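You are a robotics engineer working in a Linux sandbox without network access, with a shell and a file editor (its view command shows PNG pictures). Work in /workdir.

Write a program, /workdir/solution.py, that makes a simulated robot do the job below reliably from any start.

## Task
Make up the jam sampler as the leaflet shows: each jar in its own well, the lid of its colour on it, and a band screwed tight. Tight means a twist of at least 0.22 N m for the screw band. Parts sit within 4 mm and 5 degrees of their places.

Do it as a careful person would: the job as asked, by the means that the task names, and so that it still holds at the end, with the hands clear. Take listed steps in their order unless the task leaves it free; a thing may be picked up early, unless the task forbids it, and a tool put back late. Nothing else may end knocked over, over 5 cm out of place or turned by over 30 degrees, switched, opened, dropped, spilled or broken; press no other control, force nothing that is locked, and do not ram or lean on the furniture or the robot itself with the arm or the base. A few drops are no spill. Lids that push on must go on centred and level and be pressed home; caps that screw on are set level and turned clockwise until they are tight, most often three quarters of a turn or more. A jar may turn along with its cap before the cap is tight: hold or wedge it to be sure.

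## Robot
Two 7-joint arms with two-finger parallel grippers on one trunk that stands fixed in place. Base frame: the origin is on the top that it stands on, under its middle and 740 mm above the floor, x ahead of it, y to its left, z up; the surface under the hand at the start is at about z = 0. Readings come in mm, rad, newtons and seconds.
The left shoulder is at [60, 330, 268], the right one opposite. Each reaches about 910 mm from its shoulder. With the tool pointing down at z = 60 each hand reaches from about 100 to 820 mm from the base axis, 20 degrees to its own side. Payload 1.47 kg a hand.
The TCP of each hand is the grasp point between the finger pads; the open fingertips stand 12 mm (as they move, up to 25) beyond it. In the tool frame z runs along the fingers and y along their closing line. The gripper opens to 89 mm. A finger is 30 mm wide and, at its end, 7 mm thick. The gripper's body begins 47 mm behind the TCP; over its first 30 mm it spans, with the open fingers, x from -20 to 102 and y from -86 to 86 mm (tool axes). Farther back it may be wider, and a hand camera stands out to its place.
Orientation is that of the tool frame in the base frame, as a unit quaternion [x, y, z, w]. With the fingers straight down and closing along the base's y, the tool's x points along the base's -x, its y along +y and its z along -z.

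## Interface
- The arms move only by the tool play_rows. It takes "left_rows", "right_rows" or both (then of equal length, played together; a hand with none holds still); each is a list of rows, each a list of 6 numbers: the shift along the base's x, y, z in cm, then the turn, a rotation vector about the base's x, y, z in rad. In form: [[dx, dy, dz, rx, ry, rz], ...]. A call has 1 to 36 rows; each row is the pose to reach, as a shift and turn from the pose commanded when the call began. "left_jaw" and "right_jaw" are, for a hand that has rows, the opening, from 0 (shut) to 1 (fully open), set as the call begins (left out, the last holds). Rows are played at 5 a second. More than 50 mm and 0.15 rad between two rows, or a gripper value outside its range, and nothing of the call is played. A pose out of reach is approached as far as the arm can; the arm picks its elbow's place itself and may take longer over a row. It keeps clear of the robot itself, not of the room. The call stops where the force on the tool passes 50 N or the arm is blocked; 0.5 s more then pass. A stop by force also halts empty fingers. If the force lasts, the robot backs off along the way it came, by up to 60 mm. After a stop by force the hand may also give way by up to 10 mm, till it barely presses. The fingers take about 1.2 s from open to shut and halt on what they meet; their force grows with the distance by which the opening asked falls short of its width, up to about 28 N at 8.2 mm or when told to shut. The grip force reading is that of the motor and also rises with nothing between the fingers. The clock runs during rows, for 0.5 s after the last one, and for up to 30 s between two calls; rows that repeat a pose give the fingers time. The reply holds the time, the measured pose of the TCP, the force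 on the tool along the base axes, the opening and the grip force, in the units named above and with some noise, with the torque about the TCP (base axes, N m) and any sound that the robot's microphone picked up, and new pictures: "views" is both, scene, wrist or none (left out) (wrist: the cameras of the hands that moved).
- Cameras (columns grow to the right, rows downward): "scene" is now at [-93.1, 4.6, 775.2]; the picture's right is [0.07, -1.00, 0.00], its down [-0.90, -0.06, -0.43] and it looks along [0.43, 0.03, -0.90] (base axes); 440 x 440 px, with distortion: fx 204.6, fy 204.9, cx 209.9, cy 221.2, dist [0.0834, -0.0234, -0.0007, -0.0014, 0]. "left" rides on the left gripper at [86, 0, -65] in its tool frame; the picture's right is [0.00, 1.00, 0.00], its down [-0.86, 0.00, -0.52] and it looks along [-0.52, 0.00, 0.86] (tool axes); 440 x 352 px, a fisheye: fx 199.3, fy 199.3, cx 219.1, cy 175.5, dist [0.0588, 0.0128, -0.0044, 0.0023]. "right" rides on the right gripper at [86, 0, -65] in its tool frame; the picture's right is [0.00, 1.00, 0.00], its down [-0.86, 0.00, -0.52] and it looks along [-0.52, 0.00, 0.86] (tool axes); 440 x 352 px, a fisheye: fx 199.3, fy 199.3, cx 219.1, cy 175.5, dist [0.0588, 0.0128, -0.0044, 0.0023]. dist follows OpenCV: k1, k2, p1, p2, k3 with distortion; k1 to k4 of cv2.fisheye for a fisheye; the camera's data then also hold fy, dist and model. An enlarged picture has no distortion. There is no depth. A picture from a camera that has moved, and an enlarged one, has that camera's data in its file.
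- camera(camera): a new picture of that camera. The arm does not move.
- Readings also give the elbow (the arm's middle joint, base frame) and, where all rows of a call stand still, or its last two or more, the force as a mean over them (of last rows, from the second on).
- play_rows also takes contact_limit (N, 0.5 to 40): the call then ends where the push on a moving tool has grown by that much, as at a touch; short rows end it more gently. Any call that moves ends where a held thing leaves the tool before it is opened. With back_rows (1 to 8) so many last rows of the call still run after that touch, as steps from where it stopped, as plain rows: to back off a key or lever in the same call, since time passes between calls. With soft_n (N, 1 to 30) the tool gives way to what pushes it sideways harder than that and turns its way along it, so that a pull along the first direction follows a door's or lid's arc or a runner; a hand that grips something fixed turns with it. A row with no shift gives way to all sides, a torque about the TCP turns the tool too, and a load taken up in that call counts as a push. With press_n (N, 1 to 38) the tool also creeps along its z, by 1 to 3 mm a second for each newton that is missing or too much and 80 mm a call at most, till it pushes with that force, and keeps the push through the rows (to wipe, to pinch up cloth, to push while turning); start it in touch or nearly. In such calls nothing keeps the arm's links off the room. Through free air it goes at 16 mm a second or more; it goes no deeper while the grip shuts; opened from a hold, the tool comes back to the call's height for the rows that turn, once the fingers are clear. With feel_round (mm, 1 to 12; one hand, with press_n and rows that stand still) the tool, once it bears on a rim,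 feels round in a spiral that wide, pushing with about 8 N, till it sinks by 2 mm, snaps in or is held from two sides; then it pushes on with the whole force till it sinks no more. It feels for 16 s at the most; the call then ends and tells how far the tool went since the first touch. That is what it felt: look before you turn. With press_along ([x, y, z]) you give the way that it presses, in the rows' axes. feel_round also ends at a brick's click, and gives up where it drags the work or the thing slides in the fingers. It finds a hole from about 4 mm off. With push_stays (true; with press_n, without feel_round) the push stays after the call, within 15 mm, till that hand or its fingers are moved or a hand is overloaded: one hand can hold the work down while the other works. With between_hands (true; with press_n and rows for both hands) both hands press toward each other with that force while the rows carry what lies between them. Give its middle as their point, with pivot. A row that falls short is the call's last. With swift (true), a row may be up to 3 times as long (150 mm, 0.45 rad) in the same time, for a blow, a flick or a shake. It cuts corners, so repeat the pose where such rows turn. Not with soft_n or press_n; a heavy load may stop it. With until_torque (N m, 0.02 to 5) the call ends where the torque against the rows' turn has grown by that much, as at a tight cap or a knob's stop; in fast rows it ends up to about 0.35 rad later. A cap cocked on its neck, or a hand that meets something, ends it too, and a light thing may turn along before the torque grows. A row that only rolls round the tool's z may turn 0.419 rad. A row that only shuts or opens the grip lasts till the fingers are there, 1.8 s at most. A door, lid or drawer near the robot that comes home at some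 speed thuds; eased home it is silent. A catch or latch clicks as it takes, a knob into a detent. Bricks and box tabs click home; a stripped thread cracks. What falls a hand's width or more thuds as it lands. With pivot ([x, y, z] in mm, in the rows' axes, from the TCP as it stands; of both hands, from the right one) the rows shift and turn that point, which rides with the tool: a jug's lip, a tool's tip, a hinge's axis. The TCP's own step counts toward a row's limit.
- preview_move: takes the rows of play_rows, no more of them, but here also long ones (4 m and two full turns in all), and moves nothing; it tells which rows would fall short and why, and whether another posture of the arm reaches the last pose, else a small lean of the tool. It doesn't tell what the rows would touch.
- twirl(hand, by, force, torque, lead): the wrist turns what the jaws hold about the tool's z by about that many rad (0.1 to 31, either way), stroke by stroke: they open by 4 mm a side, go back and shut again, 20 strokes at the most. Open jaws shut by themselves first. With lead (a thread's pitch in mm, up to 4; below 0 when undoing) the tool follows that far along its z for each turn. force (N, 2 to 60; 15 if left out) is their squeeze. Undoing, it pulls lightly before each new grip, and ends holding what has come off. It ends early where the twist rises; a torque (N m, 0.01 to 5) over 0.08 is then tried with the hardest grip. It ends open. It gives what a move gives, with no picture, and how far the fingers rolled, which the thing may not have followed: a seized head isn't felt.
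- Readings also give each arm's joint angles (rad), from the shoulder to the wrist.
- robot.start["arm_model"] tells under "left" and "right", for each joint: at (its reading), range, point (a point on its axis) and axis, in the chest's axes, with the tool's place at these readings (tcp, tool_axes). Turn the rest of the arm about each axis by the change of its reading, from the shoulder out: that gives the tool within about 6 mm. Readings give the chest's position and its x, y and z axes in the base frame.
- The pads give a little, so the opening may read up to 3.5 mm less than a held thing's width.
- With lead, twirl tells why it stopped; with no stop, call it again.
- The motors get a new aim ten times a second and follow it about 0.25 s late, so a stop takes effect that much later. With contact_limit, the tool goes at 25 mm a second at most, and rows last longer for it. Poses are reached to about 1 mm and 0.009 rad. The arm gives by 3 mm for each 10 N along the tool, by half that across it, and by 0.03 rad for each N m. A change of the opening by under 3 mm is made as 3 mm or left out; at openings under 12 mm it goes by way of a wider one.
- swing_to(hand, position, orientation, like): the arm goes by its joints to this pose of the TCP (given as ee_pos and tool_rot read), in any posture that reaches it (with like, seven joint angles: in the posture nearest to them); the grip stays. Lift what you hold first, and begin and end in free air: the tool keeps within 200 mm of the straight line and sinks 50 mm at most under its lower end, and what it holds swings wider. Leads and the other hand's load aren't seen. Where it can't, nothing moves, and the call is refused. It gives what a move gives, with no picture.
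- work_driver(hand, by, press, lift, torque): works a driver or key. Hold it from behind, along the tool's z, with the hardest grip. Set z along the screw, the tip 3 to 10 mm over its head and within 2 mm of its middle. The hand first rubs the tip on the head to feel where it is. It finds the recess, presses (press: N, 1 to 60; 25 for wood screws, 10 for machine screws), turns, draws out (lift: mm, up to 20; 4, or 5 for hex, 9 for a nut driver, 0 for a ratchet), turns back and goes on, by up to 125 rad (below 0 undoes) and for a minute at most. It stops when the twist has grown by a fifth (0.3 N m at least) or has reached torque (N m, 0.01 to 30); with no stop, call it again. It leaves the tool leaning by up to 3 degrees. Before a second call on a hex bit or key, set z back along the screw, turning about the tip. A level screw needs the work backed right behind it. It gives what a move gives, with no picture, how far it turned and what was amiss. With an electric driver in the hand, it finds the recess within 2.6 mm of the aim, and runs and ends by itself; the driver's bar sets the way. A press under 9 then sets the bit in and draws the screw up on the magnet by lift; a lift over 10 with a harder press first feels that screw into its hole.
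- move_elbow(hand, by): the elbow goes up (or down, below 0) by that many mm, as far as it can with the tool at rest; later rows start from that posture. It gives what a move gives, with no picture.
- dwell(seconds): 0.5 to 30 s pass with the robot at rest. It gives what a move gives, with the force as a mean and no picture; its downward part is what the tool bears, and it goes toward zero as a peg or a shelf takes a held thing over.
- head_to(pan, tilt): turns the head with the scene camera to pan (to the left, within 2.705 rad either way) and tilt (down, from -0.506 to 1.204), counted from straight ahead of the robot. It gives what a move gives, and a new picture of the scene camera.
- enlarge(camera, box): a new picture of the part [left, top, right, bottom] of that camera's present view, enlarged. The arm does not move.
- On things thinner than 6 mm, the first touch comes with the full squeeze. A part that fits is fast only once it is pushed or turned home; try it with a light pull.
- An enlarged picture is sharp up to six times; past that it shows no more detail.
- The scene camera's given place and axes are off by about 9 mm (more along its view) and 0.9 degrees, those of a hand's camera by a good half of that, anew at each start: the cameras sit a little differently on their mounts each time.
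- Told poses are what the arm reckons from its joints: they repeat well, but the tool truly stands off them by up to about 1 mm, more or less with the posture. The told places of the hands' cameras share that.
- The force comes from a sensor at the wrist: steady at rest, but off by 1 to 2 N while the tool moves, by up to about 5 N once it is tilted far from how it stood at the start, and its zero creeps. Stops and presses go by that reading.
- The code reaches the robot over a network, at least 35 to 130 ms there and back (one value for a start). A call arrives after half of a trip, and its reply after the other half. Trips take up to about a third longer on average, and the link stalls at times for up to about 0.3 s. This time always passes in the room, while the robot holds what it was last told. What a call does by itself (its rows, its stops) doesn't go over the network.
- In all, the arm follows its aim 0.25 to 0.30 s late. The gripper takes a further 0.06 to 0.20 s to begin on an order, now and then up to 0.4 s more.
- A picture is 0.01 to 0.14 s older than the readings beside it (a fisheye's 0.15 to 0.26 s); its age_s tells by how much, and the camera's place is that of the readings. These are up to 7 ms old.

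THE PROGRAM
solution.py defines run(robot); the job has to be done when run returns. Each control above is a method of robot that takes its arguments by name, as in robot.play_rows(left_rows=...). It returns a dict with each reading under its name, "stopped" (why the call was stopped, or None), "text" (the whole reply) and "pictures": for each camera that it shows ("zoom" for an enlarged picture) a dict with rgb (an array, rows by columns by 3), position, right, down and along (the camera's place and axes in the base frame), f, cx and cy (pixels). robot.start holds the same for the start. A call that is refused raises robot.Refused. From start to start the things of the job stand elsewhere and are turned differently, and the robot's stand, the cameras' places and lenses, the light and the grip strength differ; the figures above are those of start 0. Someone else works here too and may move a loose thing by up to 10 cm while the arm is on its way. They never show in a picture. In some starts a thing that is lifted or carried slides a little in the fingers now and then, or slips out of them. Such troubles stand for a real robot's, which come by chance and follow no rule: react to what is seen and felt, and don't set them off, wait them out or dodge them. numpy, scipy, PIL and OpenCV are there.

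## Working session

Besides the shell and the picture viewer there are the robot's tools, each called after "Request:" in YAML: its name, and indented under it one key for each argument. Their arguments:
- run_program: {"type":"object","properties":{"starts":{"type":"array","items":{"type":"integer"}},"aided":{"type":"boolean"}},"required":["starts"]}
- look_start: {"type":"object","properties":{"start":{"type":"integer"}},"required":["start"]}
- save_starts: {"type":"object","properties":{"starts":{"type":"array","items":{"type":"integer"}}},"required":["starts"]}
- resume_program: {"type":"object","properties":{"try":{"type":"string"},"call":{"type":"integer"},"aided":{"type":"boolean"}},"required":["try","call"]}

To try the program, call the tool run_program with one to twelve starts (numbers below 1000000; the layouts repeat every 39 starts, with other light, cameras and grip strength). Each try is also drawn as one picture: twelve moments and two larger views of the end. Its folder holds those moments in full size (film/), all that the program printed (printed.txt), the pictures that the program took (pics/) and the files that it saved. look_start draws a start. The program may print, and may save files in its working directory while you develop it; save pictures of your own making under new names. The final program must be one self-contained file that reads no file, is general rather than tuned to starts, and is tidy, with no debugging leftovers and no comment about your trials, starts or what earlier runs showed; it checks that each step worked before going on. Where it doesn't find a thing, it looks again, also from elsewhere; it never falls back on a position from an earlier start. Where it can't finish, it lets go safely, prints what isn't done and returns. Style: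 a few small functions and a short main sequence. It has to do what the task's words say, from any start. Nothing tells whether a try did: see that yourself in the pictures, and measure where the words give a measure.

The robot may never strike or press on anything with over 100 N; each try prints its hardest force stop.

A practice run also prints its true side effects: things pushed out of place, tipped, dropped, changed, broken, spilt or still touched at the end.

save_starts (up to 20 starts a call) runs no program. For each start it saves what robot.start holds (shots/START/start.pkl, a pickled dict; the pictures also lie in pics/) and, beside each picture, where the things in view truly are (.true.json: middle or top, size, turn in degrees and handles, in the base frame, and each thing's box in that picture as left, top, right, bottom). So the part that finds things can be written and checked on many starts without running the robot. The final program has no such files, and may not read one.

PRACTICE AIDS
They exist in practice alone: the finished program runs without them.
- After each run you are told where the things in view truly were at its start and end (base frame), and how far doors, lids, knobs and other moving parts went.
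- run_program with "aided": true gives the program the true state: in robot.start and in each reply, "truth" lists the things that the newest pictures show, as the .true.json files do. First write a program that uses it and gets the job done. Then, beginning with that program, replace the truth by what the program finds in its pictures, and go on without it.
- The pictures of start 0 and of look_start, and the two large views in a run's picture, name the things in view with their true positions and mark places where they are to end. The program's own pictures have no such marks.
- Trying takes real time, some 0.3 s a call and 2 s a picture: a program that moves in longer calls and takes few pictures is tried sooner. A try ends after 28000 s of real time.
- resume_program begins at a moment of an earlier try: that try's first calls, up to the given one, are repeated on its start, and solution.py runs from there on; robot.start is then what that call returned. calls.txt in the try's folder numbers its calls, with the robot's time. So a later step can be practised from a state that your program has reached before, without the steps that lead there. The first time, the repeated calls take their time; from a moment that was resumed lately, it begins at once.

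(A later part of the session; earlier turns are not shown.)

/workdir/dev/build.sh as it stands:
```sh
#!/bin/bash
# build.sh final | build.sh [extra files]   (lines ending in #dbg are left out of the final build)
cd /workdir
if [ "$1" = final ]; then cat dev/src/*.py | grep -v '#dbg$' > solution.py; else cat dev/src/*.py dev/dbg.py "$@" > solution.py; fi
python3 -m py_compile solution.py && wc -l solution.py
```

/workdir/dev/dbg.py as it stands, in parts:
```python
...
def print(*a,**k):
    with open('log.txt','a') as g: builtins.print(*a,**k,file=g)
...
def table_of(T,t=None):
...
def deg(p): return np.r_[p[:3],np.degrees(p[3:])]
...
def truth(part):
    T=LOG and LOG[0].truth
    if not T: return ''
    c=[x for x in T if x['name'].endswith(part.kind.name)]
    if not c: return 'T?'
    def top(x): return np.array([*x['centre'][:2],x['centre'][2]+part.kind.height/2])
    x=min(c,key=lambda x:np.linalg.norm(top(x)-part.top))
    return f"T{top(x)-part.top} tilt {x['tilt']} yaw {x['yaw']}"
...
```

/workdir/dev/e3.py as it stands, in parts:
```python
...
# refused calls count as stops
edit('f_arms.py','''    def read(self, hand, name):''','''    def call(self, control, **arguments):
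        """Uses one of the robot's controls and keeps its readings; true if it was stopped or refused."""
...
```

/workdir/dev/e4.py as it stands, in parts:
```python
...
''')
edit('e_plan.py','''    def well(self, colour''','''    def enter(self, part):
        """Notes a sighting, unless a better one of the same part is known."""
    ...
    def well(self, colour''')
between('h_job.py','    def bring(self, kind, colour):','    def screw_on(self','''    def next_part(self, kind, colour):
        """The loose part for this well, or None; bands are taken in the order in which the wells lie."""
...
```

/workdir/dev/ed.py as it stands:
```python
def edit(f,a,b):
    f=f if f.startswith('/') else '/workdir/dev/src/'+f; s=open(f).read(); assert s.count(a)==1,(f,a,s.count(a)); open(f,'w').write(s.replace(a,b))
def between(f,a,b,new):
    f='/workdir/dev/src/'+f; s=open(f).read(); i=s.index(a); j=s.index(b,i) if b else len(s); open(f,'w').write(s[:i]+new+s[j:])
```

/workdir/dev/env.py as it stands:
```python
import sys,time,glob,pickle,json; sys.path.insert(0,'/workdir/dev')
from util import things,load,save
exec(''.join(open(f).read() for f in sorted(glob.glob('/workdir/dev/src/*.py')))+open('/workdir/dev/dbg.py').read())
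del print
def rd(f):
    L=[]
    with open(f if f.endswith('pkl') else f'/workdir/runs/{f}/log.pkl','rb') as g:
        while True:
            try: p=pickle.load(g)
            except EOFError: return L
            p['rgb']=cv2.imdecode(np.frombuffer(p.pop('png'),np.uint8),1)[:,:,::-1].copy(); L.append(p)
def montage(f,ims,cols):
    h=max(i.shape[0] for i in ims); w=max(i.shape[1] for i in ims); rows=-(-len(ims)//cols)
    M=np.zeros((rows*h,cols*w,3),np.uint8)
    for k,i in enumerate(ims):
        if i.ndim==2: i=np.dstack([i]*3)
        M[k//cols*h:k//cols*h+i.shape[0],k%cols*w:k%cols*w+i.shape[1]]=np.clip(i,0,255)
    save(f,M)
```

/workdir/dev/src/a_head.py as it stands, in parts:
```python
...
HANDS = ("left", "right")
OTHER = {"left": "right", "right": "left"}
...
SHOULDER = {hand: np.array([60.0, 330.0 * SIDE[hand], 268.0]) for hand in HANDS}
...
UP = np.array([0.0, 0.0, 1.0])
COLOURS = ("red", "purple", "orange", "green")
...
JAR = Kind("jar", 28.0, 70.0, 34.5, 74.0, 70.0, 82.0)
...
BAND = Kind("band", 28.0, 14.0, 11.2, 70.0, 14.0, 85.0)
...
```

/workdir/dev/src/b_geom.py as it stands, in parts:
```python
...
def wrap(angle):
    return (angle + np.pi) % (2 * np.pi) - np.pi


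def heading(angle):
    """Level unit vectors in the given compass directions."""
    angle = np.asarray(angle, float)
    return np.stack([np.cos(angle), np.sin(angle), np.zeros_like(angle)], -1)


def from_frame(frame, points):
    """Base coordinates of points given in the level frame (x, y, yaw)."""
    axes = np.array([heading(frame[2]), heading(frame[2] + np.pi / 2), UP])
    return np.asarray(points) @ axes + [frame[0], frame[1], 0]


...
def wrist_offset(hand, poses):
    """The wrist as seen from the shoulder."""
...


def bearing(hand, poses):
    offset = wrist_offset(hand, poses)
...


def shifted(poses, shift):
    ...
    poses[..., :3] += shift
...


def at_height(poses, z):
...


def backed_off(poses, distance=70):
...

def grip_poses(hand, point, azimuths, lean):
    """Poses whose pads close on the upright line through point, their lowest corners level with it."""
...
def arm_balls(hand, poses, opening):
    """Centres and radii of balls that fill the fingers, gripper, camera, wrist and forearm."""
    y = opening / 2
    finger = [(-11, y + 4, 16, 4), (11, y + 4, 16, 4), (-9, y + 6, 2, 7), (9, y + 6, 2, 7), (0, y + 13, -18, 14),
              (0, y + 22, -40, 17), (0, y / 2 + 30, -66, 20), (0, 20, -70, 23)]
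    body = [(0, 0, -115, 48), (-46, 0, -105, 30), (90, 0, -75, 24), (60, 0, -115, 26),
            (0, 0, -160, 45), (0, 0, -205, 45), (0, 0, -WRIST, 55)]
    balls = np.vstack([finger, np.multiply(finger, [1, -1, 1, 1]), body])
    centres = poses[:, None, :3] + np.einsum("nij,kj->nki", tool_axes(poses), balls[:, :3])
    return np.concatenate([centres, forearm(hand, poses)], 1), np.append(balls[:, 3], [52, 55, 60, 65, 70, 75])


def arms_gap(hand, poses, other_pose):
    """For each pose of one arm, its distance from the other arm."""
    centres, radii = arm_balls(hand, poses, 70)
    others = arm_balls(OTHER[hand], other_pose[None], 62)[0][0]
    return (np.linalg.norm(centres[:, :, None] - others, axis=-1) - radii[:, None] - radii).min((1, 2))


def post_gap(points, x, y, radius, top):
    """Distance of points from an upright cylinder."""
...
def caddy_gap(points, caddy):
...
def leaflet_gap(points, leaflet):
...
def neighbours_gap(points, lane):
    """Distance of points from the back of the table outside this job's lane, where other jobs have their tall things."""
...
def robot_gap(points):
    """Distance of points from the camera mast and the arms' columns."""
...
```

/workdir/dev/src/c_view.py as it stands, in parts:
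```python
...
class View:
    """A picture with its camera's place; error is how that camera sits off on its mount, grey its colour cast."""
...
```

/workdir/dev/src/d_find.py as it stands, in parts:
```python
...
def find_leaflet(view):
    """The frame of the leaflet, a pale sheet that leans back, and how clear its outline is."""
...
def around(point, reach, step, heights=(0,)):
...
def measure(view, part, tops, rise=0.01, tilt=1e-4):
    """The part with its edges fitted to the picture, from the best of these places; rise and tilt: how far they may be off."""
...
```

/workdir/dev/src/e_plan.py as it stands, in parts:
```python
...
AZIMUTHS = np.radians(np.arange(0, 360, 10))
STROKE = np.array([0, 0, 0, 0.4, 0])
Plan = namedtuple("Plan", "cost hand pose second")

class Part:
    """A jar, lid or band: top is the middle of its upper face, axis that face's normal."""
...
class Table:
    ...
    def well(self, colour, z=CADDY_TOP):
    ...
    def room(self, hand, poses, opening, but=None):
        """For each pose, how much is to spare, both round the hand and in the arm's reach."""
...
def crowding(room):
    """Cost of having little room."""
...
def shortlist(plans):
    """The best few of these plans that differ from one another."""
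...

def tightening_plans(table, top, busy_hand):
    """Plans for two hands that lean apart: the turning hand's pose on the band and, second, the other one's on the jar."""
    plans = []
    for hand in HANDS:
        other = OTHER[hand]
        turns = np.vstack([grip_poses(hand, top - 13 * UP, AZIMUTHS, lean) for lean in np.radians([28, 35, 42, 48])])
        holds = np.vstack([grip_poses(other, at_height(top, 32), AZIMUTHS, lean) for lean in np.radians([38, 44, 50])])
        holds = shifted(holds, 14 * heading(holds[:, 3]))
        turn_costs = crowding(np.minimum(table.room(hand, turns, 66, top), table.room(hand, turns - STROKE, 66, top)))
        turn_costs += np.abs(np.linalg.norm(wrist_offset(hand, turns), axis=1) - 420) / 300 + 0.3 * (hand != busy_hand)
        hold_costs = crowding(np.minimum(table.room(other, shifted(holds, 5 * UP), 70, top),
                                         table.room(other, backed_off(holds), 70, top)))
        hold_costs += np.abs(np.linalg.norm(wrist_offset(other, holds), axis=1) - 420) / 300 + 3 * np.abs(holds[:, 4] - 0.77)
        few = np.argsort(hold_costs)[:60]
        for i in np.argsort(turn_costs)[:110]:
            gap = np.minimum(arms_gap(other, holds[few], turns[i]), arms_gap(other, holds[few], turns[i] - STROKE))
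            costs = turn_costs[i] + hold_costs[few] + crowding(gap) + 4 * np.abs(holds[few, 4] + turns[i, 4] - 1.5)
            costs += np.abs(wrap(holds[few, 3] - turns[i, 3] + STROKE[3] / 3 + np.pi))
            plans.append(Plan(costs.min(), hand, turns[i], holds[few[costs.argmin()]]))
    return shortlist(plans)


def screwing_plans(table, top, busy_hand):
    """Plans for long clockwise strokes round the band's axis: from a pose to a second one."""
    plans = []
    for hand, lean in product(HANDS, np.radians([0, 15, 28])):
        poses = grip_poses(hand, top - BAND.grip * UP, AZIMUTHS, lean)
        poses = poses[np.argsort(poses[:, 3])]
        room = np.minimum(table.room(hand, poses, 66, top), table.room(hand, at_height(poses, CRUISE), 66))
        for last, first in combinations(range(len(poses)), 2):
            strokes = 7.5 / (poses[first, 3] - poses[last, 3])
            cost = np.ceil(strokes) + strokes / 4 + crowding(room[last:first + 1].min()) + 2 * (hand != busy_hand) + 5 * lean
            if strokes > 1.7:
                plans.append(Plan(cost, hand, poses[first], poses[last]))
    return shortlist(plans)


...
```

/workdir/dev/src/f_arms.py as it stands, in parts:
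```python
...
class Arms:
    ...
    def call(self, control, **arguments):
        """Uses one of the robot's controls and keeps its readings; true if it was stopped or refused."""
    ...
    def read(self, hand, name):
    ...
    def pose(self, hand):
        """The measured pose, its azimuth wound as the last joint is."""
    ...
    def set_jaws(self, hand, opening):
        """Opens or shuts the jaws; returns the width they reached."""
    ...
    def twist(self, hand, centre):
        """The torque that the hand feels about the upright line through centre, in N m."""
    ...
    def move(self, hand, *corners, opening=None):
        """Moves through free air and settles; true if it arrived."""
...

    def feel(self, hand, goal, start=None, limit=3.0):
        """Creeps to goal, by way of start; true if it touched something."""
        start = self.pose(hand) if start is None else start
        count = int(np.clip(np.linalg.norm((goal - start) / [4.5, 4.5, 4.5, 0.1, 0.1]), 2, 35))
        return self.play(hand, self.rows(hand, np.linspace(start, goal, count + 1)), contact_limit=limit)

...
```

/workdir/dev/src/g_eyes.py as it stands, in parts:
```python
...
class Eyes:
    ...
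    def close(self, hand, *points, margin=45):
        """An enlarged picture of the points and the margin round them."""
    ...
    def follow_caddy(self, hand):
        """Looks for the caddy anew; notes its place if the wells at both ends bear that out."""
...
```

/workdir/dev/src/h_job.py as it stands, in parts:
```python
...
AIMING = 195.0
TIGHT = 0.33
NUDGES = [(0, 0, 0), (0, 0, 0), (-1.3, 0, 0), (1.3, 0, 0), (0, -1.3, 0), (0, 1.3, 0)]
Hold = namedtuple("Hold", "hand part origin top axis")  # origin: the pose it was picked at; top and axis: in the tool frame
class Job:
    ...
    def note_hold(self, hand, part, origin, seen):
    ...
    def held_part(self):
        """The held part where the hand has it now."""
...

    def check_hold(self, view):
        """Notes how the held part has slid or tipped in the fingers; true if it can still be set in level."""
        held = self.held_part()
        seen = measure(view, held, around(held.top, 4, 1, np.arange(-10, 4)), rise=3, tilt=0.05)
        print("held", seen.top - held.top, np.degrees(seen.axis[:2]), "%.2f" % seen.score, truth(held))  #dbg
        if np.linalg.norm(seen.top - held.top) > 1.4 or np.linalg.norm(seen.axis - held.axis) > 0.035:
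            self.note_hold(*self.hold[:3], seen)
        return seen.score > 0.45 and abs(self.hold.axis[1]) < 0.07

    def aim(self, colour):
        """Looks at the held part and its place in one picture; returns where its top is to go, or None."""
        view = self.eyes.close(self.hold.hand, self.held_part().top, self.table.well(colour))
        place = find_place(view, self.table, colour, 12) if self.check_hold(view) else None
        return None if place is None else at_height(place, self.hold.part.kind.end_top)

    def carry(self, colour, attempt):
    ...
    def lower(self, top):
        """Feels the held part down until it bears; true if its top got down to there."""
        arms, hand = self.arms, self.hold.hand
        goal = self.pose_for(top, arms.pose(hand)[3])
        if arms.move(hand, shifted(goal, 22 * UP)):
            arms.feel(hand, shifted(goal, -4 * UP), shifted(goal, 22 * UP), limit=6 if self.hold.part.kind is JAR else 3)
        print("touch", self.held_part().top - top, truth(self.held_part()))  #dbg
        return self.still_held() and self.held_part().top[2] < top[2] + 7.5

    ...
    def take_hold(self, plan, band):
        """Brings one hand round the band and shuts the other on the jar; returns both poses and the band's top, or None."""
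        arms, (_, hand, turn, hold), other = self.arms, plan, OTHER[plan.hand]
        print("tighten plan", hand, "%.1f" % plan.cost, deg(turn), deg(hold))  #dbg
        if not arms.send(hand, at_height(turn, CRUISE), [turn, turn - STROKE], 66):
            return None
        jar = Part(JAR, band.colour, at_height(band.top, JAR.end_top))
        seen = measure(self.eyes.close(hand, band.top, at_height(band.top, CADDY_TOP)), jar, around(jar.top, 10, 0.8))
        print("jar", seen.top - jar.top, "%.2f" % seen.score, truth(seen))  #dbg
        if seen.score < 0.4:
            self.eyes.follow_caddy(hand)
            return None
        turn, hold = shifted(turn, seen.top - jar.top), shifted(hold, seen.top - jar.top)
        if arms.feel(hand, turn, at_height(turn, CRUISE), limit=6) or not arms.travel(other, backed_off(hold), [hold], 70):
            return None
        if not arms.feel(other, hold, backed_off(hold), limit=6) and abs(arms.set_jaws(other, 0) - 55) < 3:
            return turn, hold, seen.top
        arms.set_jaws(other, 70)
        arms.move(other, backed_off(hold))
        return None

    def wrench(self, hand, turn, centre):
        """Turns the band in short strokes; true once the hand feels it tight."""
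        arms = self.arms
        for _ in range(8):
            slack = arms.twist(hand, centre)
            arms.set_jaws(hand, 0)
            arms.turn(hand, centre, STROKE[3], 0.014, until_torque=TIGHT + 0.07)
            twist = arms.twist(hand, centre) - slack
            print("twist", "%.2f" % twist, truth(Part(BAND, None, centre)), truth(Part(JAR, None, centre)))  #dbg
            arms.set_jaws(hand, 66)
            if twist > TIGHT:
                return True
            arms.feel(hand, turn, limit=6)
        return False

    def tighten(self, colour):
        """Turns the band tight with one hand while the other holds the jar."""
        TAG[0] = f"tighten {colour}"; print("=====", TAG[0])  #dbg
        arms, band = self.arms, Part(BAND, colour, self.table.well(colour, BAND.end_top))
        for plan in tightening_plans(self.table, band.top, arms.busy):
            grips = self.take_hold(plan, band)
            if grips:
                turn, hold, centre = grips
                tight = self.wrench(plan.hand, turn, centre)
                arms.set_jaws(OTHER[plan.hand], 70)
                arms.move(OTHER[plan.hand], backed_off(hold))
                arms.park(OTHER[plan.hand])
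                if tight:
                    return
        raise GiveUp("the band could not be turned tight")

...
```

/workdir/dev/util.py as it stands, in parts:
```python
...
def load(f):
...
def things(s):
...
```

```bash
cd /workdir/dev; cat > e5.py <<'E'
from ed import *
edit('e_plan.py','''STROKE = np.array([0, 0, 0, 0.4, 0])
''','''STROKE = 0.18
# in degrees, such that the fingers stay apart: leans of the turning and the holding hand, and how far they are from opposite
VEES = [(42, 44, 0), (48, 44, 0), (35, 50, 0), (42, 50, -10), (42, 50, 10), (48, 50, -20), (48, 50, 20)]
''')
between('e_plan.py','def tightening_plans','def screwing_plans','''def tightening_plans(table, top, busy_hand):
    """Plans for two hands that lean apart: the turning hand's pose on the band and, second, the other one's on the jar."""
    plans = []
    for hand, (lean, hold_lean, skew) in product(HANDS, np.radians(VEES)):
        other = OTHER[hand]
        turns = grip_poses(hand, top - BAND.grip * UP, AZIMUTHS + STROKE / 2, lean)
        holds = grip_poses(other, at_height(top, 32), AZIMUTHS + np.pi + skew, hold_lean)
        holds = shifted(holds, 14 * heading(holds[:, 3]))
        costs = crowding(table.room(hand, turns, 66, top)) + 0.3 * (hand != busy_hand) + 4 * abs(skew) + 2 * (lean + hold_lean - 1.5)
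        costs += crowding(np.minimum(table.room(other, shifted(holds, 5 * UP), 70, top), table.room(other, backed_off(holds), 70, top)))
        for side, poses in ((hand, turns), (other, holds)):
            costs += np.abs(np.linalg.norm(wrist_offset(side, poses), axis=1) - 420) / 300
        plans += [Plan(cost + crowding(arms_gap(hand, turn[None], backed_off(hold, 20))[0]), hand, turn, hold)
                  for cost, turn, hold in zip(costs, turns, holds)]
    return shortlist(plans)


''')
edit('h_job.py','[turn, turn - STROKE], 66)','[turn], 66)')
edit('h_job.py','''TIGHT = 0.33
''','''TIGHT, WELL_TIGHT = 0.3, 0.48
''')
between('h_job.py','    def wrench(self','    def tighten(self','''    def wrench(self, hand, turn, centre):
        """Turns the band in small steps until the twist is well over the one asked for; returns the highest twist felt."""
        arms, highest = self.arms, 0.0
        for stroke in range(10):
            arms.call("dwell", seconds=0.5)
            slack = arms.twist(hand, centre)
            if abs(arms.set_jaws(hand, 0) - 2 * BAND.radius) < 3:
                for _ in range(7):
                    if highest < WELL_TIGHT:
                        arms.turn(hand, centre, STROKE / 7, STROKE)
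                        highest = max(highest, arms.twist(hand, centre) - slack)
                        print("twist", "%.2f" % (arms.twist(hand, centre) - slack), truth(Part(BAND, None, centre))[-7:], truth(Part(JAR, None, centre))[-7:])  #dbg
            arms.set_jaws(hand, 66)
            if highest > (WELL_TIGHT if stroke < 2 else TIGHT):
                break
            arms.feel(hand, turn, limit=6)
        return highest

''')
edit('h_job.py','tight = self.wrench(plan.hand, turn, centre)','tight = self.wrench(plan.hand, turn, centre) > TIGHT')
between('h_job.py','    def check_hold(self','    def aim(self','''    def check_hold(self, view):
        """Notes how the held part has slid or tipped in the fingers; true if it can still be set in level."""
        held = self.held_part()
        seen = measure(view, held, around(held.top, 4, 1, np.arange(-10, 4)), rise=3, tilt=0.05)
        seen.top += from_frame((0, 0, self.arms.pose(self.hold.hand)[3]), CLOSE_UP_OFFSET)
        print("held", seen.top - held.top, np.degrees(seen.axis[:2]), "%.2f" % seen.score, truth(held))  #dbg
        if np.linalg.norm(seen.axis - held.axis) < 0.04:
            seen.axis = held.axis
            if seen.kind is JAR and np.linalg.norm(seen.top - held.top) < 2:
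                seen.top = held.top
        if seen.score > 0.65:
            self.note_hold(*self.hold[:3], seen)
        return seen.score > 0.65 and abs(self.hold.axis[1]) < 0.07

''')
edit('h_job.py','''NUDGES = [''','''CLOSE_UP_OFFSET = (0.7, 0.0, 0.9)  # a part between the fingers looks this much farther off and lower than it is
NUDGES = [''')
edit('h_job.py','''        if arms.move(hand, shifted(goal, 22 * UP)):
            arms.feel(hand, shifted(goal, -4 * UP), shifted(goal, 22 * UP), limit=6 if self.hold.part.kind is JAR else 3)
''','''        high, low, deep = (shifted(goal, rise * UP) for rise in (30, 18, -4))
        limit = 6 if self.hold.part.kind is JAR else 2.5
        if arms.move(hand, high) and not arms.feel(hand, low, high, limit):
            arms.feel(hand, deep, low, limit, step=2)
''')
edit('f_arms.py','''start=None, limit=3.0):''','''start=None, limit=3.0, step=4.5):''')
edit('f_arms.py','''[4.5, 4.5, 4.5, 0.1, 0.1]''','''[step, step, step, 0.1, 0.1]''')
E
python3 e5.py; cd ..; dev/build.sh; cat > dev/t6.py <<'E'
exec(open('/workdir/dev/env.py').read())
for s in range(39):
    t=table_of(things(s))
    if t.leaflet is None: t.leaflet=find_leaflet(View(load(f'/workdir/shots/{s}/pics/000_scene.png')))[0]
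    t.lane=[t.leaflet[1]-480,t.leaflet[1]+480]
    t.loose=[]; t.filled={c:BAND for c in COLOURS}
    for c in COLOURS:
        pl=tightening_plans(t,t.well(c,85),'right')
        if len(pl)<3 or pl[0].cost>8: print(s,c,t.well(c)[:2],' '.join('%s%.0f/%.0f+%.0f[%.0f]'%(p.hand[0],*np.degrees([p.pose[3],p.pose[4],p.second[4]]),p.cost) for p in pl))
E
python3 dev/t6.py
```

```text
1228 solution.py
3 purple [ 236.  -158.1] r-65/48+50[10] l-205/42+44[26] r155/42+44[42] r-35/48+44[53] l-45/42+44[54]
3 orange [ 150.6 -147.7] r155/42+44[30] l5/35+50[58] l-35/48+50[58] l25/48+50[58]
4 orange [ 339. -233.] l-195/42+50[12] r-65/42+44[21] l105/42+44[26] r-105/42+44[28] l75/42+44[43] r-15/42+44[52]
5 orange [240.7 101. ] r215/42+44[13] l-145/42+44[14] r175/42+44[27] l45/48+44[27] r45/48+44[27] l75/48+50[29]
6 red [ 154.8 -211.6] r145/48+50[46]
6 orange [184.7 -42.2] r195/42+50[12] l-215/48+50[16] l-175/35+50[36] l15/42+44[52] r125/48+44[53] l-55/42+44[54]
7 purple [276.7 330.7] r-65/42+44[17] r-105/48+44[52] l65/48+44[54] r235/48+44[54] l75/35+50[56] r-95/35+50[59]
7 orange [281.2 244.8] r215/48+50[10] r-105/48+44[32] r205/35+50[45] l55/48+44[53] l85/42+44[56] r-95/35+50[58]
8 red [ 135.8 -102. ] l15/35+50[8] l25/48+50[10] l-25/48+50[40] r185/48+44[47] l-55/42+50[53]
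8 purple [ 220.7 -115.4] r-65/48+50[15] l-205/42+44[26] r155/42+44[27] l-165/42+44[27] l-45/48+44[53] r-35/42+44[55]
9 purple [ 307.8 -113.7] l-195/42+44[16] r-95/48+50[18] r-5/42+44[18] r165/42+44[20] l-5/42+44[20] l-135/35+50[28]
9 orange [236.5 -65.6] l-125/35+50[17] l-185/42+44[19] r175/42+44[19] l-55/42+44[32] l-155/48+50[32] l-235/42+44[32]
10 orange [ 207.7 -167.4] r-55/48+50[19] l-45/48+50[24] l-235/42+50[26] l95/48+50[30] l-15/42+44[33] r155/48+44[57]
10 green [ 122.2 -176.4] l-5/42+50[42] r155/48+50[57]
11 orange [ 197.1 -156. ] r-55/48+50[23] l-45/48+50[31] r165/48+44[33] l-15/42+44[54] l-215/42+44[55]
11 green [ 111.3 -162. ] l5/35+50[13] l25/48+50[18] r175/48+44[24] l-15/48+44[48]
13 orange [213.4 -49.9] l-235/42+50[10] r135/48+50[10] l-55/42+44[14] l95/48+50[17] r185/42+44[28] l-175/42+44[35]
13 green [132.6 -79.3] r185/48+44[9] l15/35+50[13] l-5/48+50[13] l35/48+50[39] r115/42+50[50] r185/35+50[55]
15 orange [ 328. -224.] l-195/42+50[12] r-65/42+44[23] l105/42+44[26] r-105/42+44[28] r-15/42+44[52] l-225/48+44[53]
16 purple [324.  199.9] r195/48+50[10] r185/35+50[11] r-75/42+44[17] l15/35+50[18] l-5/48+50[20] l35/48+50[21]
21 red [162.    7.8] l35/42+44[9] l-125/42+50[10] r215/48+50[21] r-25/35+50[23] r-5/48+50[25] r-45/48+50[44]
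21 purple [237.2 -33.9] l-185/42+44[11] r175/42+44[11] l-135/42+50[12] r135/42+44[26] l-45/42+44[26] l-225/42+44[27]
21 orange [312.4 -75.6] r-105/35+50[10] r-5/42+44[11] l-185/42+44[11] r175/42+44[11] l-5/42+44[12] r-85/48+50[12]
23 orange [ 249.8 -136.2] r-65/48+50[10] l95/42+50[16] l-235/48+50[20] r-75/35+50[28] l-195/42+44[31] r165/42+44[31]
23 green [ 163.8 -134.7] l-45/48+50[10] r165/42+44[10] l-5/35+50[11] r-35/48+50[26] l25/48+50[29]
25 red [ 167. -108.] l-45/48+50[10] l5/35+50[11] l25/48+50[12] l-15/48+50[37] r175/48+44[38] r-55/48+44[44]
25 purple [ 253. -108.] r-75/42+50[9] l95/42+50[11] l-235/48+50[17] l-195/42+44[27] r165/42+44[28] r-35/48+44[53]
26 red [152.3 -91.3] l5/35+50[11] l35/48+50[12] l-45/48+50[17] l-15/48+50[18] r175/42+44[31]
26 purple [237.9 -83.8] l-155/42+44[15] r-65/48+50[18] l95/48+50[24] l-225/48+50[25] l-45/48+50[28] l-195/42+44[29]
27 orange [ 332. -213.] l-195/48+50[9] l-185/35+50[11] r-65/42+44[19] l105/42+44[26] r-105/42+44[28] r-15/42+44[52]
29 orange [266.7 161.6] l75/48+50[9] r215/42+44[18] l35/48+44[19] r35/42+44[20] r-95/35+50[27] r-75/48+50[31]
29 green [181.2 152.6] l45/48+50[9] r65/42+44[12] l-155/42+44[13] r15/35+50[13] r35/48+50[14] r215/42+44[42]
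31 purple [314.4 140.6] l55/42+44[12] l95/48+50[17] r135/35+50[22] r225/42+44[22] r115/48+50[26] r195/42+44[30]
31 orange [239.2  98.9] r55/42+44[12] l55/42+44[12] l-125/48+44[13] r235/48+44[13] r195/42+44[30] l-165/42+44[31]
33 purple [ 280.3 -119.6] r-75/42+50[10] l-165/42+44[15] r-25/42+44[26] l-205/42+44[26] l-25/42+44[27] l95/35+50[33]
33 orange [ 195.3 -106.1] l5/42+44[42] l-205/42+44[44] r155/42+44[44] r-45/48+44[53] l-45/48+44[56] l-165/35+50[60]
34 orange [209. -47.] l-155/42+44[17] l15/42+44[26] r-25/42+44[49] r155/42+44[53] l-205/42+44[53] r195/42+44[55]
34 green [123. -47.] r205/48+44[20]
35 purple [261.7  93.3] r-95/35+50[9] l75/48+50[9] r205/42+44[11] r-95/48+44[12] l-155/42+44[13] r165/42+44[31]
35 orange [175.8  94.8] r225/42+44[58] l-135/42+44[58] r5/35+50[59] r-25/48+50[60] r25/48+50[60]
35 green [89.8 96.3] r-35/48+50[9] r-15/35+50[9] l-195/48+44[13] r15/48+50[32]
36 orange [ 335.5 -240.5] l-205/48+50[10] l105/42+44[21] r-65/42+44[22] r-105/42+44[35] r-15/35+50[42] l-185/35+50[43]
37 red [ 174.1 -212.3] l-5/48+50[14] r-45/48+50[16] l-245/42+50[30]
37 purple [ 253.9 -180.1] r-55/35+50[9] l-55/35+50[9] l-225/42+50[9] l95/48+50[10] r-55/48+44[10] l-35/48+50[25]
```

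```bash
cd /workdir; cat > dev/t7.py <<'E'
exec(open('/workdir/dev/env.py').read())
NB=['tip','tip','pad','pad','f18','f40','f66','f70']*2+['body','box','cam','mount','b160','b205','wrist']+['fa%d'%i for i in range(6)]
def why(t,hand,pose,opening,top):
    c,r=arm_balls(hand,pose[None],opening); c=c[0]
    G={'jar':np.minimum.reduce([post_gap(c,*t.well(k)[:2],28,85) for k in COLOURS if np.linalg.norm(t.well(k,85)-top)>15]),'robot':robot_gap(c),'caddy':caddy_gap(c,t.caddy),'leaf':leaflet_gap(c,t.leaflet)-15,'nb':neighbours_gap(c,t.lane),'sh':post_gap(c,*SHOULDER[OTHER[hand]][:2],120,500),'floor':np.where(r>15,c[:,2]-15,1e3)}
    o={f'{k}:{NB[(g-r).argmin()]}':(g-r).min() for k,g in G.items()}
    reach=np.linalg.norm(wrist_offset(hand,pose)); o.update(near=(reach-190)/3,far=(705-reach)/2,roll=(2.9-abs(pose[3]-bearing(hand,pose)))*50)
    return ' '.join('%s=%.0f'%(k,v) for k,v in sorted(o.items(),key=lambda x:x[1]) if v<9)
for s,c in ((0,'purple'),(35,'orange'),(33,'orange'),(10,'green'),(6,'red'),(3,'orange'),(34,'green'),(7,'purple')):
    t=table_of(things(s))
    if t.leaflet is None: t.leaflet=find_leaflet(View(load(f'/workdir/shots/{s}/pics/000_scene.png')))[0]
    t.lane=[t.leaflet[1]-480,t.leaflet[1]+480]
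    t.loose=[]; t.filled={c:BAND for c in COLOURS}; top=t.well(c,85); print(s,c,top,'caddy yaw %.0f'%np.degrees(t.caddy[2]))
    for p in tightening_plans(t,top,'right')[:3]:
        o=OTHER[p.hand]
        print('   %s%.0f/%.0f+%.0f/%.0f[%.0f]'%(p.hand[0],*np.degrees([*p.pose[3:],*p.second[3:]]),p.cost),'T',why(t,p.hand,p.pose,66,top),'| H',why(t,o,shifted(p.second,5*UP),70,top),'| B',why(t,o,backed_off(p.second),70,top),'| gap %.0f'%arms_gap(p.hand,p.pose[None],backed_off(p.second,20))[0])
E
python3 dev/t7.py
```

```text
0 purple [337. 113.  85.] caddy yaw -90
   r185/48+-0/44[4] T  | H jar:f18=7 | B  | gap 10
   l5/48+180/44[4] T  | H jar:f18=7 | B  | gap 10
   l-175/42+0/44[5] T  | H jar:f18=7 | B  | gap 8
35 orange [175.8  94.8  85. ] caddy yaw 179
   r225/42+40/44[58] T robot:wrist=2 | H jar:f40=-10 caddy:cam=3 | B jar:tip=1 | gap 8
   l-135/42+40/44[58] T robot:wrist=2 | H jar:f40=-10 caddy:cam=3 | B jar:tip=1 | gap 8
   r5/35+-180/50[59] T jar:cam=2 | H caddy:cam=-10 jar:cam=-1 floor:cam=3 | B jar:pad=8 | gap 9
33 orange [ 195.3 -106.1   85. ] caddy yaw 171
   l5/42+180/44[42] T jar:cam=-5 | H robot:fa2=-4 jar:cam=0 caddy:cam=3 | B jar:tip=3 | gap 8
   l-205/42+-30/44[44] T robot:wrist=-8 jar:cam=-4 | H jar:f40=-1 caddy:cam=3 | B jar:tip=1 | gap 8
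   r155/42+-30/44[44] T robot:wrist=-8 jar:cam=-4 | H jar:f40=-1 caddy:cam=3 | B jar:tip=1 | gap 8
10 green [ 122.2 -176.4   85. ] caddy yaw -174
   l-5/42+160/50[42] T jar:cam=-8 sh:f40=-7 | H floor:cam=3 | B  | gap 7
   r155/48+-10/50[57] T  | H caddy:cam=-10 jar:mount=-3 sh:f40=-1 floor:cam=3 | B jar:tip=-5 | gap 8
6 red [ 154.8 -211.6   85. ] caddy yaw 80
   r145/48+-20/50[46] T robot:fa2=-0 | H sh:tip=-8 floor:cam=3 | B far=-7 | gap 8
3 orange [ 150.6 -147.7   85. ] caddy yaw 173
   r155/42+-30/44[30] T robot:wrist=-3 jar:cam=-2 | H jar:f40=-3 caddy:cam=3 | B jar:tip=1 | gap 8
   l5/35+180/50[58] T jar:cam=4 | H caddy:cam=-10 robot:fa2=-8 jar:f70=-0 floor:cam=3 | B jar:tip=0 robot:fa2=9 | gap 9
   l-35/48+160/50[58] T  | H caddy:cam=-10 robot:wrist=-4 jar:f70=-0 floor:cam=3 | B jar:tip=-5 robot:b205=7 | gap 8
34 green [123. -47.  85.] caddy yaw -180
   r205/48+20/44[20] T robot:fa2=-2 | H jar:f40=1 caddy:cam=3 | B jar:tip=1 | gap 10
7 purple [276.7 330.7  85. ] caddy yaw -87
   r-65/42+110/44[17] T jar:cam=3 | H robot:fa2=-2 caddy:cam=3 jar:f40=4 | B jar:tip=1 | gap 8
   r-105/48+70/44[52] T roll=-8 jar:cam=-3 | H jar:f40=-3 caddy:cam=3 | B jar:tip=1 | gap 10
   l65/48+240/44[54] T  | H jar:f40=-10 roll=2 caddy:cam=3 sh:f66=7 | B sh:f40=-6 jar:tip=1 roll=4 | gap 10
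```

```bash
cd /workdir/dev; cat > e6.py <<'E'
from ed import *
edit('e_plan.py','''(48, 50, -20), (48, 50, 20)]''','''(48, 50, -20), (48, 50, 20),
        (28, -60, 0), (35, -60, -20), (35, -60, 20), (42, -60, -35), (42, -60, 35), (42, -48, 0)]''')
edit('e_plan.py','''AZIMUTHS + np.pi + skew, hold_lean)
        holds = shifted(holds, 14 * heading(holds[:, 3]))
''','''AZIMUTHS + skew + np.pi * (hold_lean > 0), hold_lean)
        holds = shifted(holds, np.sign(hold_lean) * (23 * np.cos(hold_lean) - 2.5) * heading(holds[:, 3]))
''')
edit('e_plan.py','2 * (lean + hold_lean - 1.5)','2 * (lean + abs(hold_lean) - 1.5)')
E
python3 e6.py; cd ..; sed -i 's/pl\[0\].cost>8/pl[0].cost>10/; s/for p in pl))/for p in pl[:4]))/' dev/t6.py; python3 dev/t6.py; python3 dev/t7.py | cut -c1-150
```

```text
3 purple [ 236.  -158.1] r-55/42+-60[10] l65/42+-60[17] l-225/42+-60[19] l95/28+-60[40]
3 orange [ 150.6 -147.7] r155/42+44[30] l5/35+50[58] l-35/48+50[59] l25/48+50[60]
4 orange [ 339. -233.] l-195/42+50[13] r-65/42+-48[16] l105/42+44[26] r-105/42+44[28]
5 orange [240.7 101. ] l65/42+-60[12] r215/42+44[13] l-145/42+44[14] r175/42+44[27]
6 red [ 154.8 -211.6] l25/42+-60[20] l95/42+-60[41] r145/48+50[52]
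7 purple [276.7 330.7] r-65/42+44[17] l75/42+-48[37] r-105/48+44[52] r235/48+44[54]
7 orange [281.2 244.8] r215/48+50[11] r-105/48+44[32] l75/42+-48[37] r205/35+50[54]
8 purple [ 220.7 -115.4] r-55/42+-60[11] l-205/42+44[26] r155/42+44[27] l-165/42+44[27]
9 orange [236.5 -65.6] r-75/42+-60[16] l-125/35+50[18] l-185/42+44[19] r175/42+44[19]
11 orange [ 197.1 -156. ] l75/42+-60[15] l-35/42+-60[17] l-215/42+-60[19] r-55/42+-60[20]
15 orange [ 328. -224.] l-195/42+50[13] r-65/42+-48[16] l105/42+44[26] r-105/42+44[28]
21 purple [237.2 -33.9] l-185/42+44[11] r175/42+44[11] r-75/42+-60[11] l-135/42+50[14]
31 orange [239.2  98.9] r55/42+44[12] l55/42+44[12] l-125/48+44[13] r235/48+44[13]
33 orange [ 195.3 -106.1] l5/42+44[42] l-205/42+44[44] r155/42+44[44] r-55/42+-60[47]
34 orange [209. -47.] l-155/42+44[17] l75/42+-60[24] l15/42+44[26] r-65/42+-60[26]
34 green [123. -47.] r205/48+44[20]
35 orange [175.8  94.8] r235/35+-60[43] r-85/35+-60[43] l-135/42+44[58] r5/35+50[59]
36 orange [ 335.5 -240.5] l-205/48+50[11] l105/42+44[21] r-65/42+-48[22] r-15/28+-60[31]
0 purple [337. 113.  85.] caddy yaw -90
   l5/42+0/-48[4] T  | H jar:f18=8 | B  | gap 10
   r185/42+-180/-48[4] T  | H jar:f18=8 | B roll=7 | gap 10
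   l-175/42+0/44[5] T  | H jar:f18=7 | B  | gap 8
35 orange [175.8  94.8  85. ] caddy yaw 179
   r235/35+-110/-60[43] T  | H jar:f40=-8 robot:fa2=2 near=8 | B robot:fa2=-4 | gap 9
   r-85/35+-110/-60[43] T  | H jar:f40=-8 robot:fa2=2 near=8 | B robot:fa2=-4 | gap 6
   l-135/42+40/44[58] T robot:wrist=2 | H jar:f40=-10 caddy:cam=3 | B jar:tip=1 | gap 8
33 orange [ 195.3 -106.1   85. ] caddy yaw 171
   l5/42+180/44[42] T jar:cam=-5 | H robot:fa2=-4 jar:cam=1 caddy:cam=3 | B jar:tip=3 | gap 8
   l-205/42+-30/44[44] T robot:wrist=-8 jar:cam=-4 | H jar:f40=-1 caddy:cam=3 | B jar:tip=1 | gap 8
   r155/42+-30/44[44] T robot:wrist=-8 jar:cam=-4 | H jar:f40=-1 caddy:cam=3 | B jar:tip=1 | gap 8
10 green [ 122.2 -176.4   85. ] caddy yaw -174
   l25/35+0/-60[8] T sh:tip=5 jar:cam=8 | H  | B  | gap 6
   l55/42+15/-60[22] T  | H robot:fa2=-2 near=6 | B robot:f40=-3 | gap 2
   l-5/42+160/50[43] T jar:cam=-8 sh:f40=-7 | H floor:cam=3 | B  | gap 7
6 red [ 154.8 -211.6   85. ] caddy yaw 80
   l25/42+-15/-60[20] T sh:tip=1 | H robot:f40=2 jar:f18=6 | B  | gap 2
   l95/42+125/-60[41] T sh:tip=-8 roll=-6 jar:cam=-4 | H  | B  | gap 5
   r145/48+-20/50[52] T robot:fa2=-0 | H sh:tip=-8 floor:cam=3 | B far=-7 | gap 7
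3 orange [ 150.6 -147.7   85. ] caddy yaw 173
   r155/42+-30/44[30] T robot:wrist=-3 jar:cam=-2 | H jar:f40=-3 caddy:cam=3 | B jar:tip=1 | gap 8
   l5/35+180/50[58] T jar:cam=4 | H caddy:cam=-10 robot:fa2=-9 jar:cam=-1 floor:cam=3 | B jar:tip=1 robot:fa2=8 | gap 8
   l-35/48+160/50[59] T  | H caddy:cam=-10 robot:wrist=-4 jar:f70=-0 floor:cam=3 | B jar:tip=-5 robot:b205=7 | gap 7
34 green [123. -47.  85.] caddy yaw -180
   r205/48+20/44[20] T robot:fa2=-2 | H jar:f40=1 caddy:cam=3 | B jar:tip=1 | gap 10
7 purple [276.7 330.7  85. ] caddy yaw -87
   r-65/42+110/44[17] T jar:cam=3 | H robot:fa2=-2 caddy:cam=3 jar:f40=4 | B jar:tip=1 | gap 8
   l75/42+70/-48[37] T jar:cam=-2 | H jar:f40=-6 | B jar:tip=-3 | gap 10
   r-105/48+70/44[52] T roll=-8 jar:cam=-3 | H jar:f40=-3 caddy:cam=3 | B jar:tip=1 | gap 10
```

```bash
cd /workdir/dev; cat > e7.py <<'E'
from ed import *
edit('b_geom.py','''    finger = [(-11, y + 4, 16, 4), (11, y + 4, 16, 4), (-9, y + 6, 2, 7), (9, y + 6, 2, 7), (0, y + 13, -18, 14),
              (0, y + 22, -40, 17), (0, y / 2 + 30, -66, 20), (0, 20, -70, 23)]
''','''    finger = [(x, y + 4, z, 4.5) for x in (-10.5, 10.5) for z in (17, 10, 3, -4, -11)]
    finger += [(0, y + 6, 2, 7), (0, y + 13, -18, 14), (0, y + 22, -40, 17), (0, y / 2 + 30, -66, 20), (0, 20, -70, 23)]
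''')
edit('b_geom.py','''arm_balls(hand, poses, 70)
    others = arm_balls(OTHER[hand], other_pose[None], 62)[0][0]''','''arm_balls(hand, poses, 66)
    others = arm_balls(OTHER[hand], other_pose[None], 66)[0][0]''')
E
python3 e7.py; cd ..; cat > dev/t8.py <<'E'
exec(open('/workdir/dev/env.py').read())
import re
hold=np.array([355,98.9,58.7,*np.radians([50,44.1])])
for l in open('/workdir/runs/026_start24/log.txt'):
    m=re.match(r'  #\d+ t\d+ (\w) n\d+ \[(.*?)\] (-?\d+)/(-?[\d.]+)',l)
    if m and 'other arm' in l:
        p=np.array([*map(float,m[2].split()),*np.radians([float(m[3]),float(m[4])])]); print(deg(p),'%.1f'%arms_gap('right',p[None],hold)[0])
print(arms_gap('left',np.array([[269,422.5,98,*np.radians([120,48.4])]]),np.array([279.7,398.9,65.7,*np.radians([-70,38])])))
print('no contact',arms_gap('right',np.array([[151.5,-205.5,97.7,*np.radians([140,48.3])]]),np.array([177.8,-209.9,58.3,*np.radians([0,49.9])])))
print('no contact',arms_gap('right',np.array([[341.5,83.8,98.9,*np.radians([-50,28])]]),np.array([341.1,103.1,58.6,*np.radians([90,44])])))
E
python3 dev/t8.py; grep -h -B3 'other arm' runs/024_start{24,33,6,7}/log.txt | grep -v 'n3 \|n1 \|twist\|n29\|^--' | sed 's/q \[[^]]*\]//; s/  */ /g' | cut -c1-110 | head -20
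```

```text
[ 339.7   83.    99.5 -150.    42. ] -0.3
[ 339.1   84.2  112.3 -170.    41.8] 4.3
[ 340.1   82.3   89.2 -130.    41.7] 1.2
[ 342.8   84.1   94.8 -130.    28.2] 2.1
[ 343.8   83.7  101.8 -150.    28.2] 2.3
[ 341.5   85.   102.5 -150.    35. ] 1.4
[ 338.7   80.3   98.1 -150.    48. ] 0.3
[-0.3]
no contact [0.4]
no contact [0.7]
jar [2.3 0.2 0. ] 0.96 T[-0.2 1.3 -0. ] tilt 0 yaw -166.0
 #446 t806 l n17 [ 367.4 -133.1 98.5] 100/27.8 F [-0.8 -0.5 -0.3] Tz 0.12 w 65.6 act_limit=6 
 #448 t810 r n21 [ 367.6 -200.5 108.9] -90/43.8 F [-0.2 -0.5 -0.2] Tz -0.02 w 70.0 right_jaw=0.79 
 #449 t813 r n16 [ 368.7 -179.9 87. ] -90/43.8 F [-0.6 -0.4 -1.5] Tz 0.0 w 70.0 act_limit=6 row 10 (right hand
 #478 t867 r n18 [ 163.1 -212.4 98. ] -20/47.9 F [-1.4 -0.4 0.1] Tz -0.1 w 65.6 act_limit=6 
 #480 t875 l n36 [332.6 6.7 197. ] 160/31.9 F [ 1.4 1.8 -0.9] Tz -0.16 w 70.4 left_jaw=0.79 
 #481 t879 l n15 [ 136.6 -155.4 114.9] 110/38.2 F [ 2.3 1.4 -0.3] Tz -0.23 w 70.4 left_jaw=0.79 
 #482 t880 l n16 [ 137.9 -159.3 108.1] 110/37.9 F [2.4 2.7 2. ] Tz -0.21 w 70.4 act_limit=6 row 5 (left hand):
 #377 t661 l n18 [269. 422.5 98. ] 120/48.4 F [ 0.5 0.9 -0.3] Tz -0.13 w 65.5 act_limit=6 
 #379 t669 r n36 [292. 361.6 159.5] -70/38.3 F [ 0.3 1.2 -0.2] Tz 0.07 w 70.5 right_jaw=0.79 
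 #380 t671 r n4 [292.7 360.3 113.8] -70/37.7 F [ 0.3 1. -0.2] Tz 0.06 w 70.5 right_jaw=0.79 
 #381 t675 r n16 [279.7 398.9 65.7] -70/38.0 F [0.6 1.5 0.4] Tz 0.1 w 70.5 act_limit=6 row 16 (right hand): th
 #392 t696 l n18 [271.8 422.7 98.5] 90/48.0 F [ 1.4 0.6 -0.5] Tz -0.19 w 65.5 act_limit=6 
 #394 t704 r n36 [292.4 361.1 159.8] -70/38.3 F [ 0.3 1. -0.2] Tz 0.05 w 70.5 right_jaw=0.79 
 #395 t705 r n4 [292.2 360.7 114.2] -70/37.8 F [0.3 1.2 0. ] Tz 0.07 w 70.5 right_jaw=0.79 
 #396 t709 r n16 [279.2 396. 66.1] -70/38.2 F [ 0.5 0.4 -0.1] Tz 0.05 w 70.5 act_limit=6 row 16 (right hand): 
 #406 t729 l n17 [271.1 417.9 99.1] 120/35.2 F [-0.1 0.7 -0.1] Tz -0.06 w 65.5 act_limit=6 
 #408 t737 r n36 [293.1 361.1 160.7] -70/38.2 F [0.6 0.8 0.2] Tz 0.09 w 70.5 right_jaw=0.79 
 #409 t738 r n4 [291.4 361.4 112.9] -70/37.7 F [0.7 1.1 0.1] Tz 0.11 w 70.5 right_jaw=0.79 
 #410 t740 r n16 [289.8 372.3 99.2] -70/38.2 F [0.7 0.4 0.4] Tz 0.11 w 70.5 act_limit=6 row 7 (right hand): th
```

```bash
cd /workdir/dev; cat > e8.py <<'E'
from ed import *
between('e_plan.py','# in degrees, such','Plan = namedtuple','')
between('e_plan.py','def tightening_plans','def screwing_plans','''def leaning_grips(table, hand, point, leans, shallow):
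    """Poses all round a jar at a well and their costs; shallow ones reach only just past its middle."""
    poses = np.vstack([grip_poses(hand, point, AZIMUTHS, lean) for lean in np.radians(leans)])
    lean = poses[:, 4:]
    poses = shifted(poses, shallow * np.sign(lean) * (23 * np.cos(lean) - 2.5) * heading(poses[:, 3]))
    room = np.minimum(table.room(hand, shifted(poses, 3 * UP), 66, point), table.room(hand, backed_off(poses, 50), 66, point) + 5)
    return poses, crowding(room) + np.abs(np.linalg.norm(wrist_offset(hand, poses), axis=1) - 420) / 300 + np.abs(lean[:, 0] - 0.1)


def tightening_plans(table, top, busy_hand):
    """Plans for two hands that lean apart: the turning hand's pose on the band and, second, the other one's on the jar."""
    plans = []
    for hand in HANDS:
        turns, turn_costs = leaning_grips(table, hand, top - BAND.grip * UP, (28, 35, 42, 48, -35, -42, -48, -55), False)
        holds, hold_costs = leaning_grips(table, OTHER[hand], at_height(top, 32), (44, 50, -48, -54, -60), True)
        skews = np.abs(wrap(turns[:, 3:4] - holds[:, 3] + np.pi * (turns[:, 4:] * holds[:, 4] > 0)))
        costs = turn_costs[:, None] + hold_costs + 3 * skews + 0.3 * (hand != busy_hand)
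        costs[skews > 2 * (np.abs(turns[:, 4:]) + np.abs(holds[:, 4]) - 1.47)] = np.inf
        for i, j in zip(*np.unravel_index(np.argsort(costs, axis=None)[:300], costs.shape)):
            way_in = np.linspace(holds[j], backed_off(holds[j], 50), 3)
            gap = arms_gap(OTHER[hand], way_in, turns[i]).min()
            if gap > 4.5:
                plans.append(Plan(costs[i, j] + crowding(2 * gap - 10), hand, turns[i] + [0, 0, 0, STROKE / 2, 0], holds[j]))
    return shortlist(plans)


''')
E
python3 e8.py; sed -i 's/\[hold\], 70)/[hold], 66)/; s/set_jaws(other, 70)/set_jaws(other, 66)/; s/set_jaws(OTHER\[plan.hand\], 70)/set_jaws(OTHER[plan.hand], 66)/' src/h_job.py; cd ..; time python3 dev/t6.py; sed -i 's/,70,top/,66,top/g; s/5\*UP/3*UP/' dev/t7.py; python3 dev/t7.py | cut -c1-150
```

```text
3 purple [ 236.  -158.1] r145/-55+-60[11] r115/-55+-60[12] r-65/48+-60[14] r-15/-48+44[16]
3 orange [ 150.6 -147.7] r145/-55+-60[11] l-195/-48+44[12] l-25/48+44[21] l-15/35+-54[32]
5 orange [240.7 101. ] r35/-42+44[11] l-135/-55+-60[11] l35/-42+44[12] r45/-55+44[14]
6 red [ 154.8 -211.6] l-105/-55+-60[12] l-135/-55+-60[15] r-65/-55+-60[26] r-25/-55+-60[27]
6 orange [184.7 -42.2] l-175/28+-60[11] r185/28+-60[11] l-215/35+-60[13] l-35/-42+-60[15]
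8 purple [ 220.7 -115.4] r145/-55+-60[11] l-185/-48+44[16] r115/-55+-60[24] r-65/48+-60[26]
9 orange [236.5 -65.6] r-45/-55+44[10] r125/-55+-60[11] l-45/-42+44[11] r145/-42+44[13]
11 orange [ 197.1 -156. ] r155/-55+-60[11] l-195/-55+-60[12] r125/-55+-60[14] l-65/-48+-60[18]
21 purple [237.2 -33.9] r125/-55+-60[11] l-125/35+50[12] l-215/-48+44[14] r155/-48+44[15]
33 orange [ 195.3 -106.1] r145/-55+-60[11] l-175/-48+44[21] r5/-55+44[24] l15/48+44[37]
34 green [123. -47.] r205/48+44[15] r25/-48+44[15] r205/35+-54[41]
35 orange [175.8  94.8] r185/-48+44[15] l-135/-55+-60[16] r215/-55+-60[32] r245/42+-60[35]
0 purple [337. 113.  85.] caddy yaw -90
real	1m10.373s
user	1m10.071s
sys	0m0.530s
Traceback (most recent call last):
  File "/workdir/dev/t7.py", line 16, in <module>
    print('   %s%.0f/%.0f+%.0f/%.0f[%.0f]'%(p.hand[0],*np.degrees([*p.pose[3:],*p.second[3:]]),p.cost),'T',why(t,p.hand,p.pose,66,top),'| H',why(t,o,shifted(p.second,3*UP),66,top),'| B',why(t,o,backed_off(p.second),66,top),'| gap %.0f'%arms_gap(p.hand,p.pose[None],backed_off(p.second,20))[0])
                                                                                                           ~~~^^^^^^^^^^^^^^^^^^^^^^^^
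  File "/workdir/dev/t7.py", line 6, in why
    o={f'{k}:{NB[(g-r).argmin()]}':(g-r).min() for k,g in G.items()}
              ~~^^^^^^^^^^^^^^^^
IndexError: list index out of range
```

```bash
cd /workdir/dev; cat > e9.py <<'E'
from ed import *
between('h_job.py','        jar = Part(JAR, band.colour, at_height(band.top, JAR.end_top))','        if arms.feel(hand, turn, at_height','''        seen = measure(self.eyes.close(hand, band.top), band, around(band.top, 12, 0.8))
        print("band", seen.top - band.top, "%.2f" % seen.score, truth(seen))  #dbg
        if seen.score < 0.5:
            self.eyes.follow_caddy(hand)
            return None
        turn, hold = shifted(turn, seen.top - band.top), shifted(hold, seen.top - band.top)
''')
E
python3 e9.py; cd ..; dev/build.sh
```

```text
1234 solution.py
```

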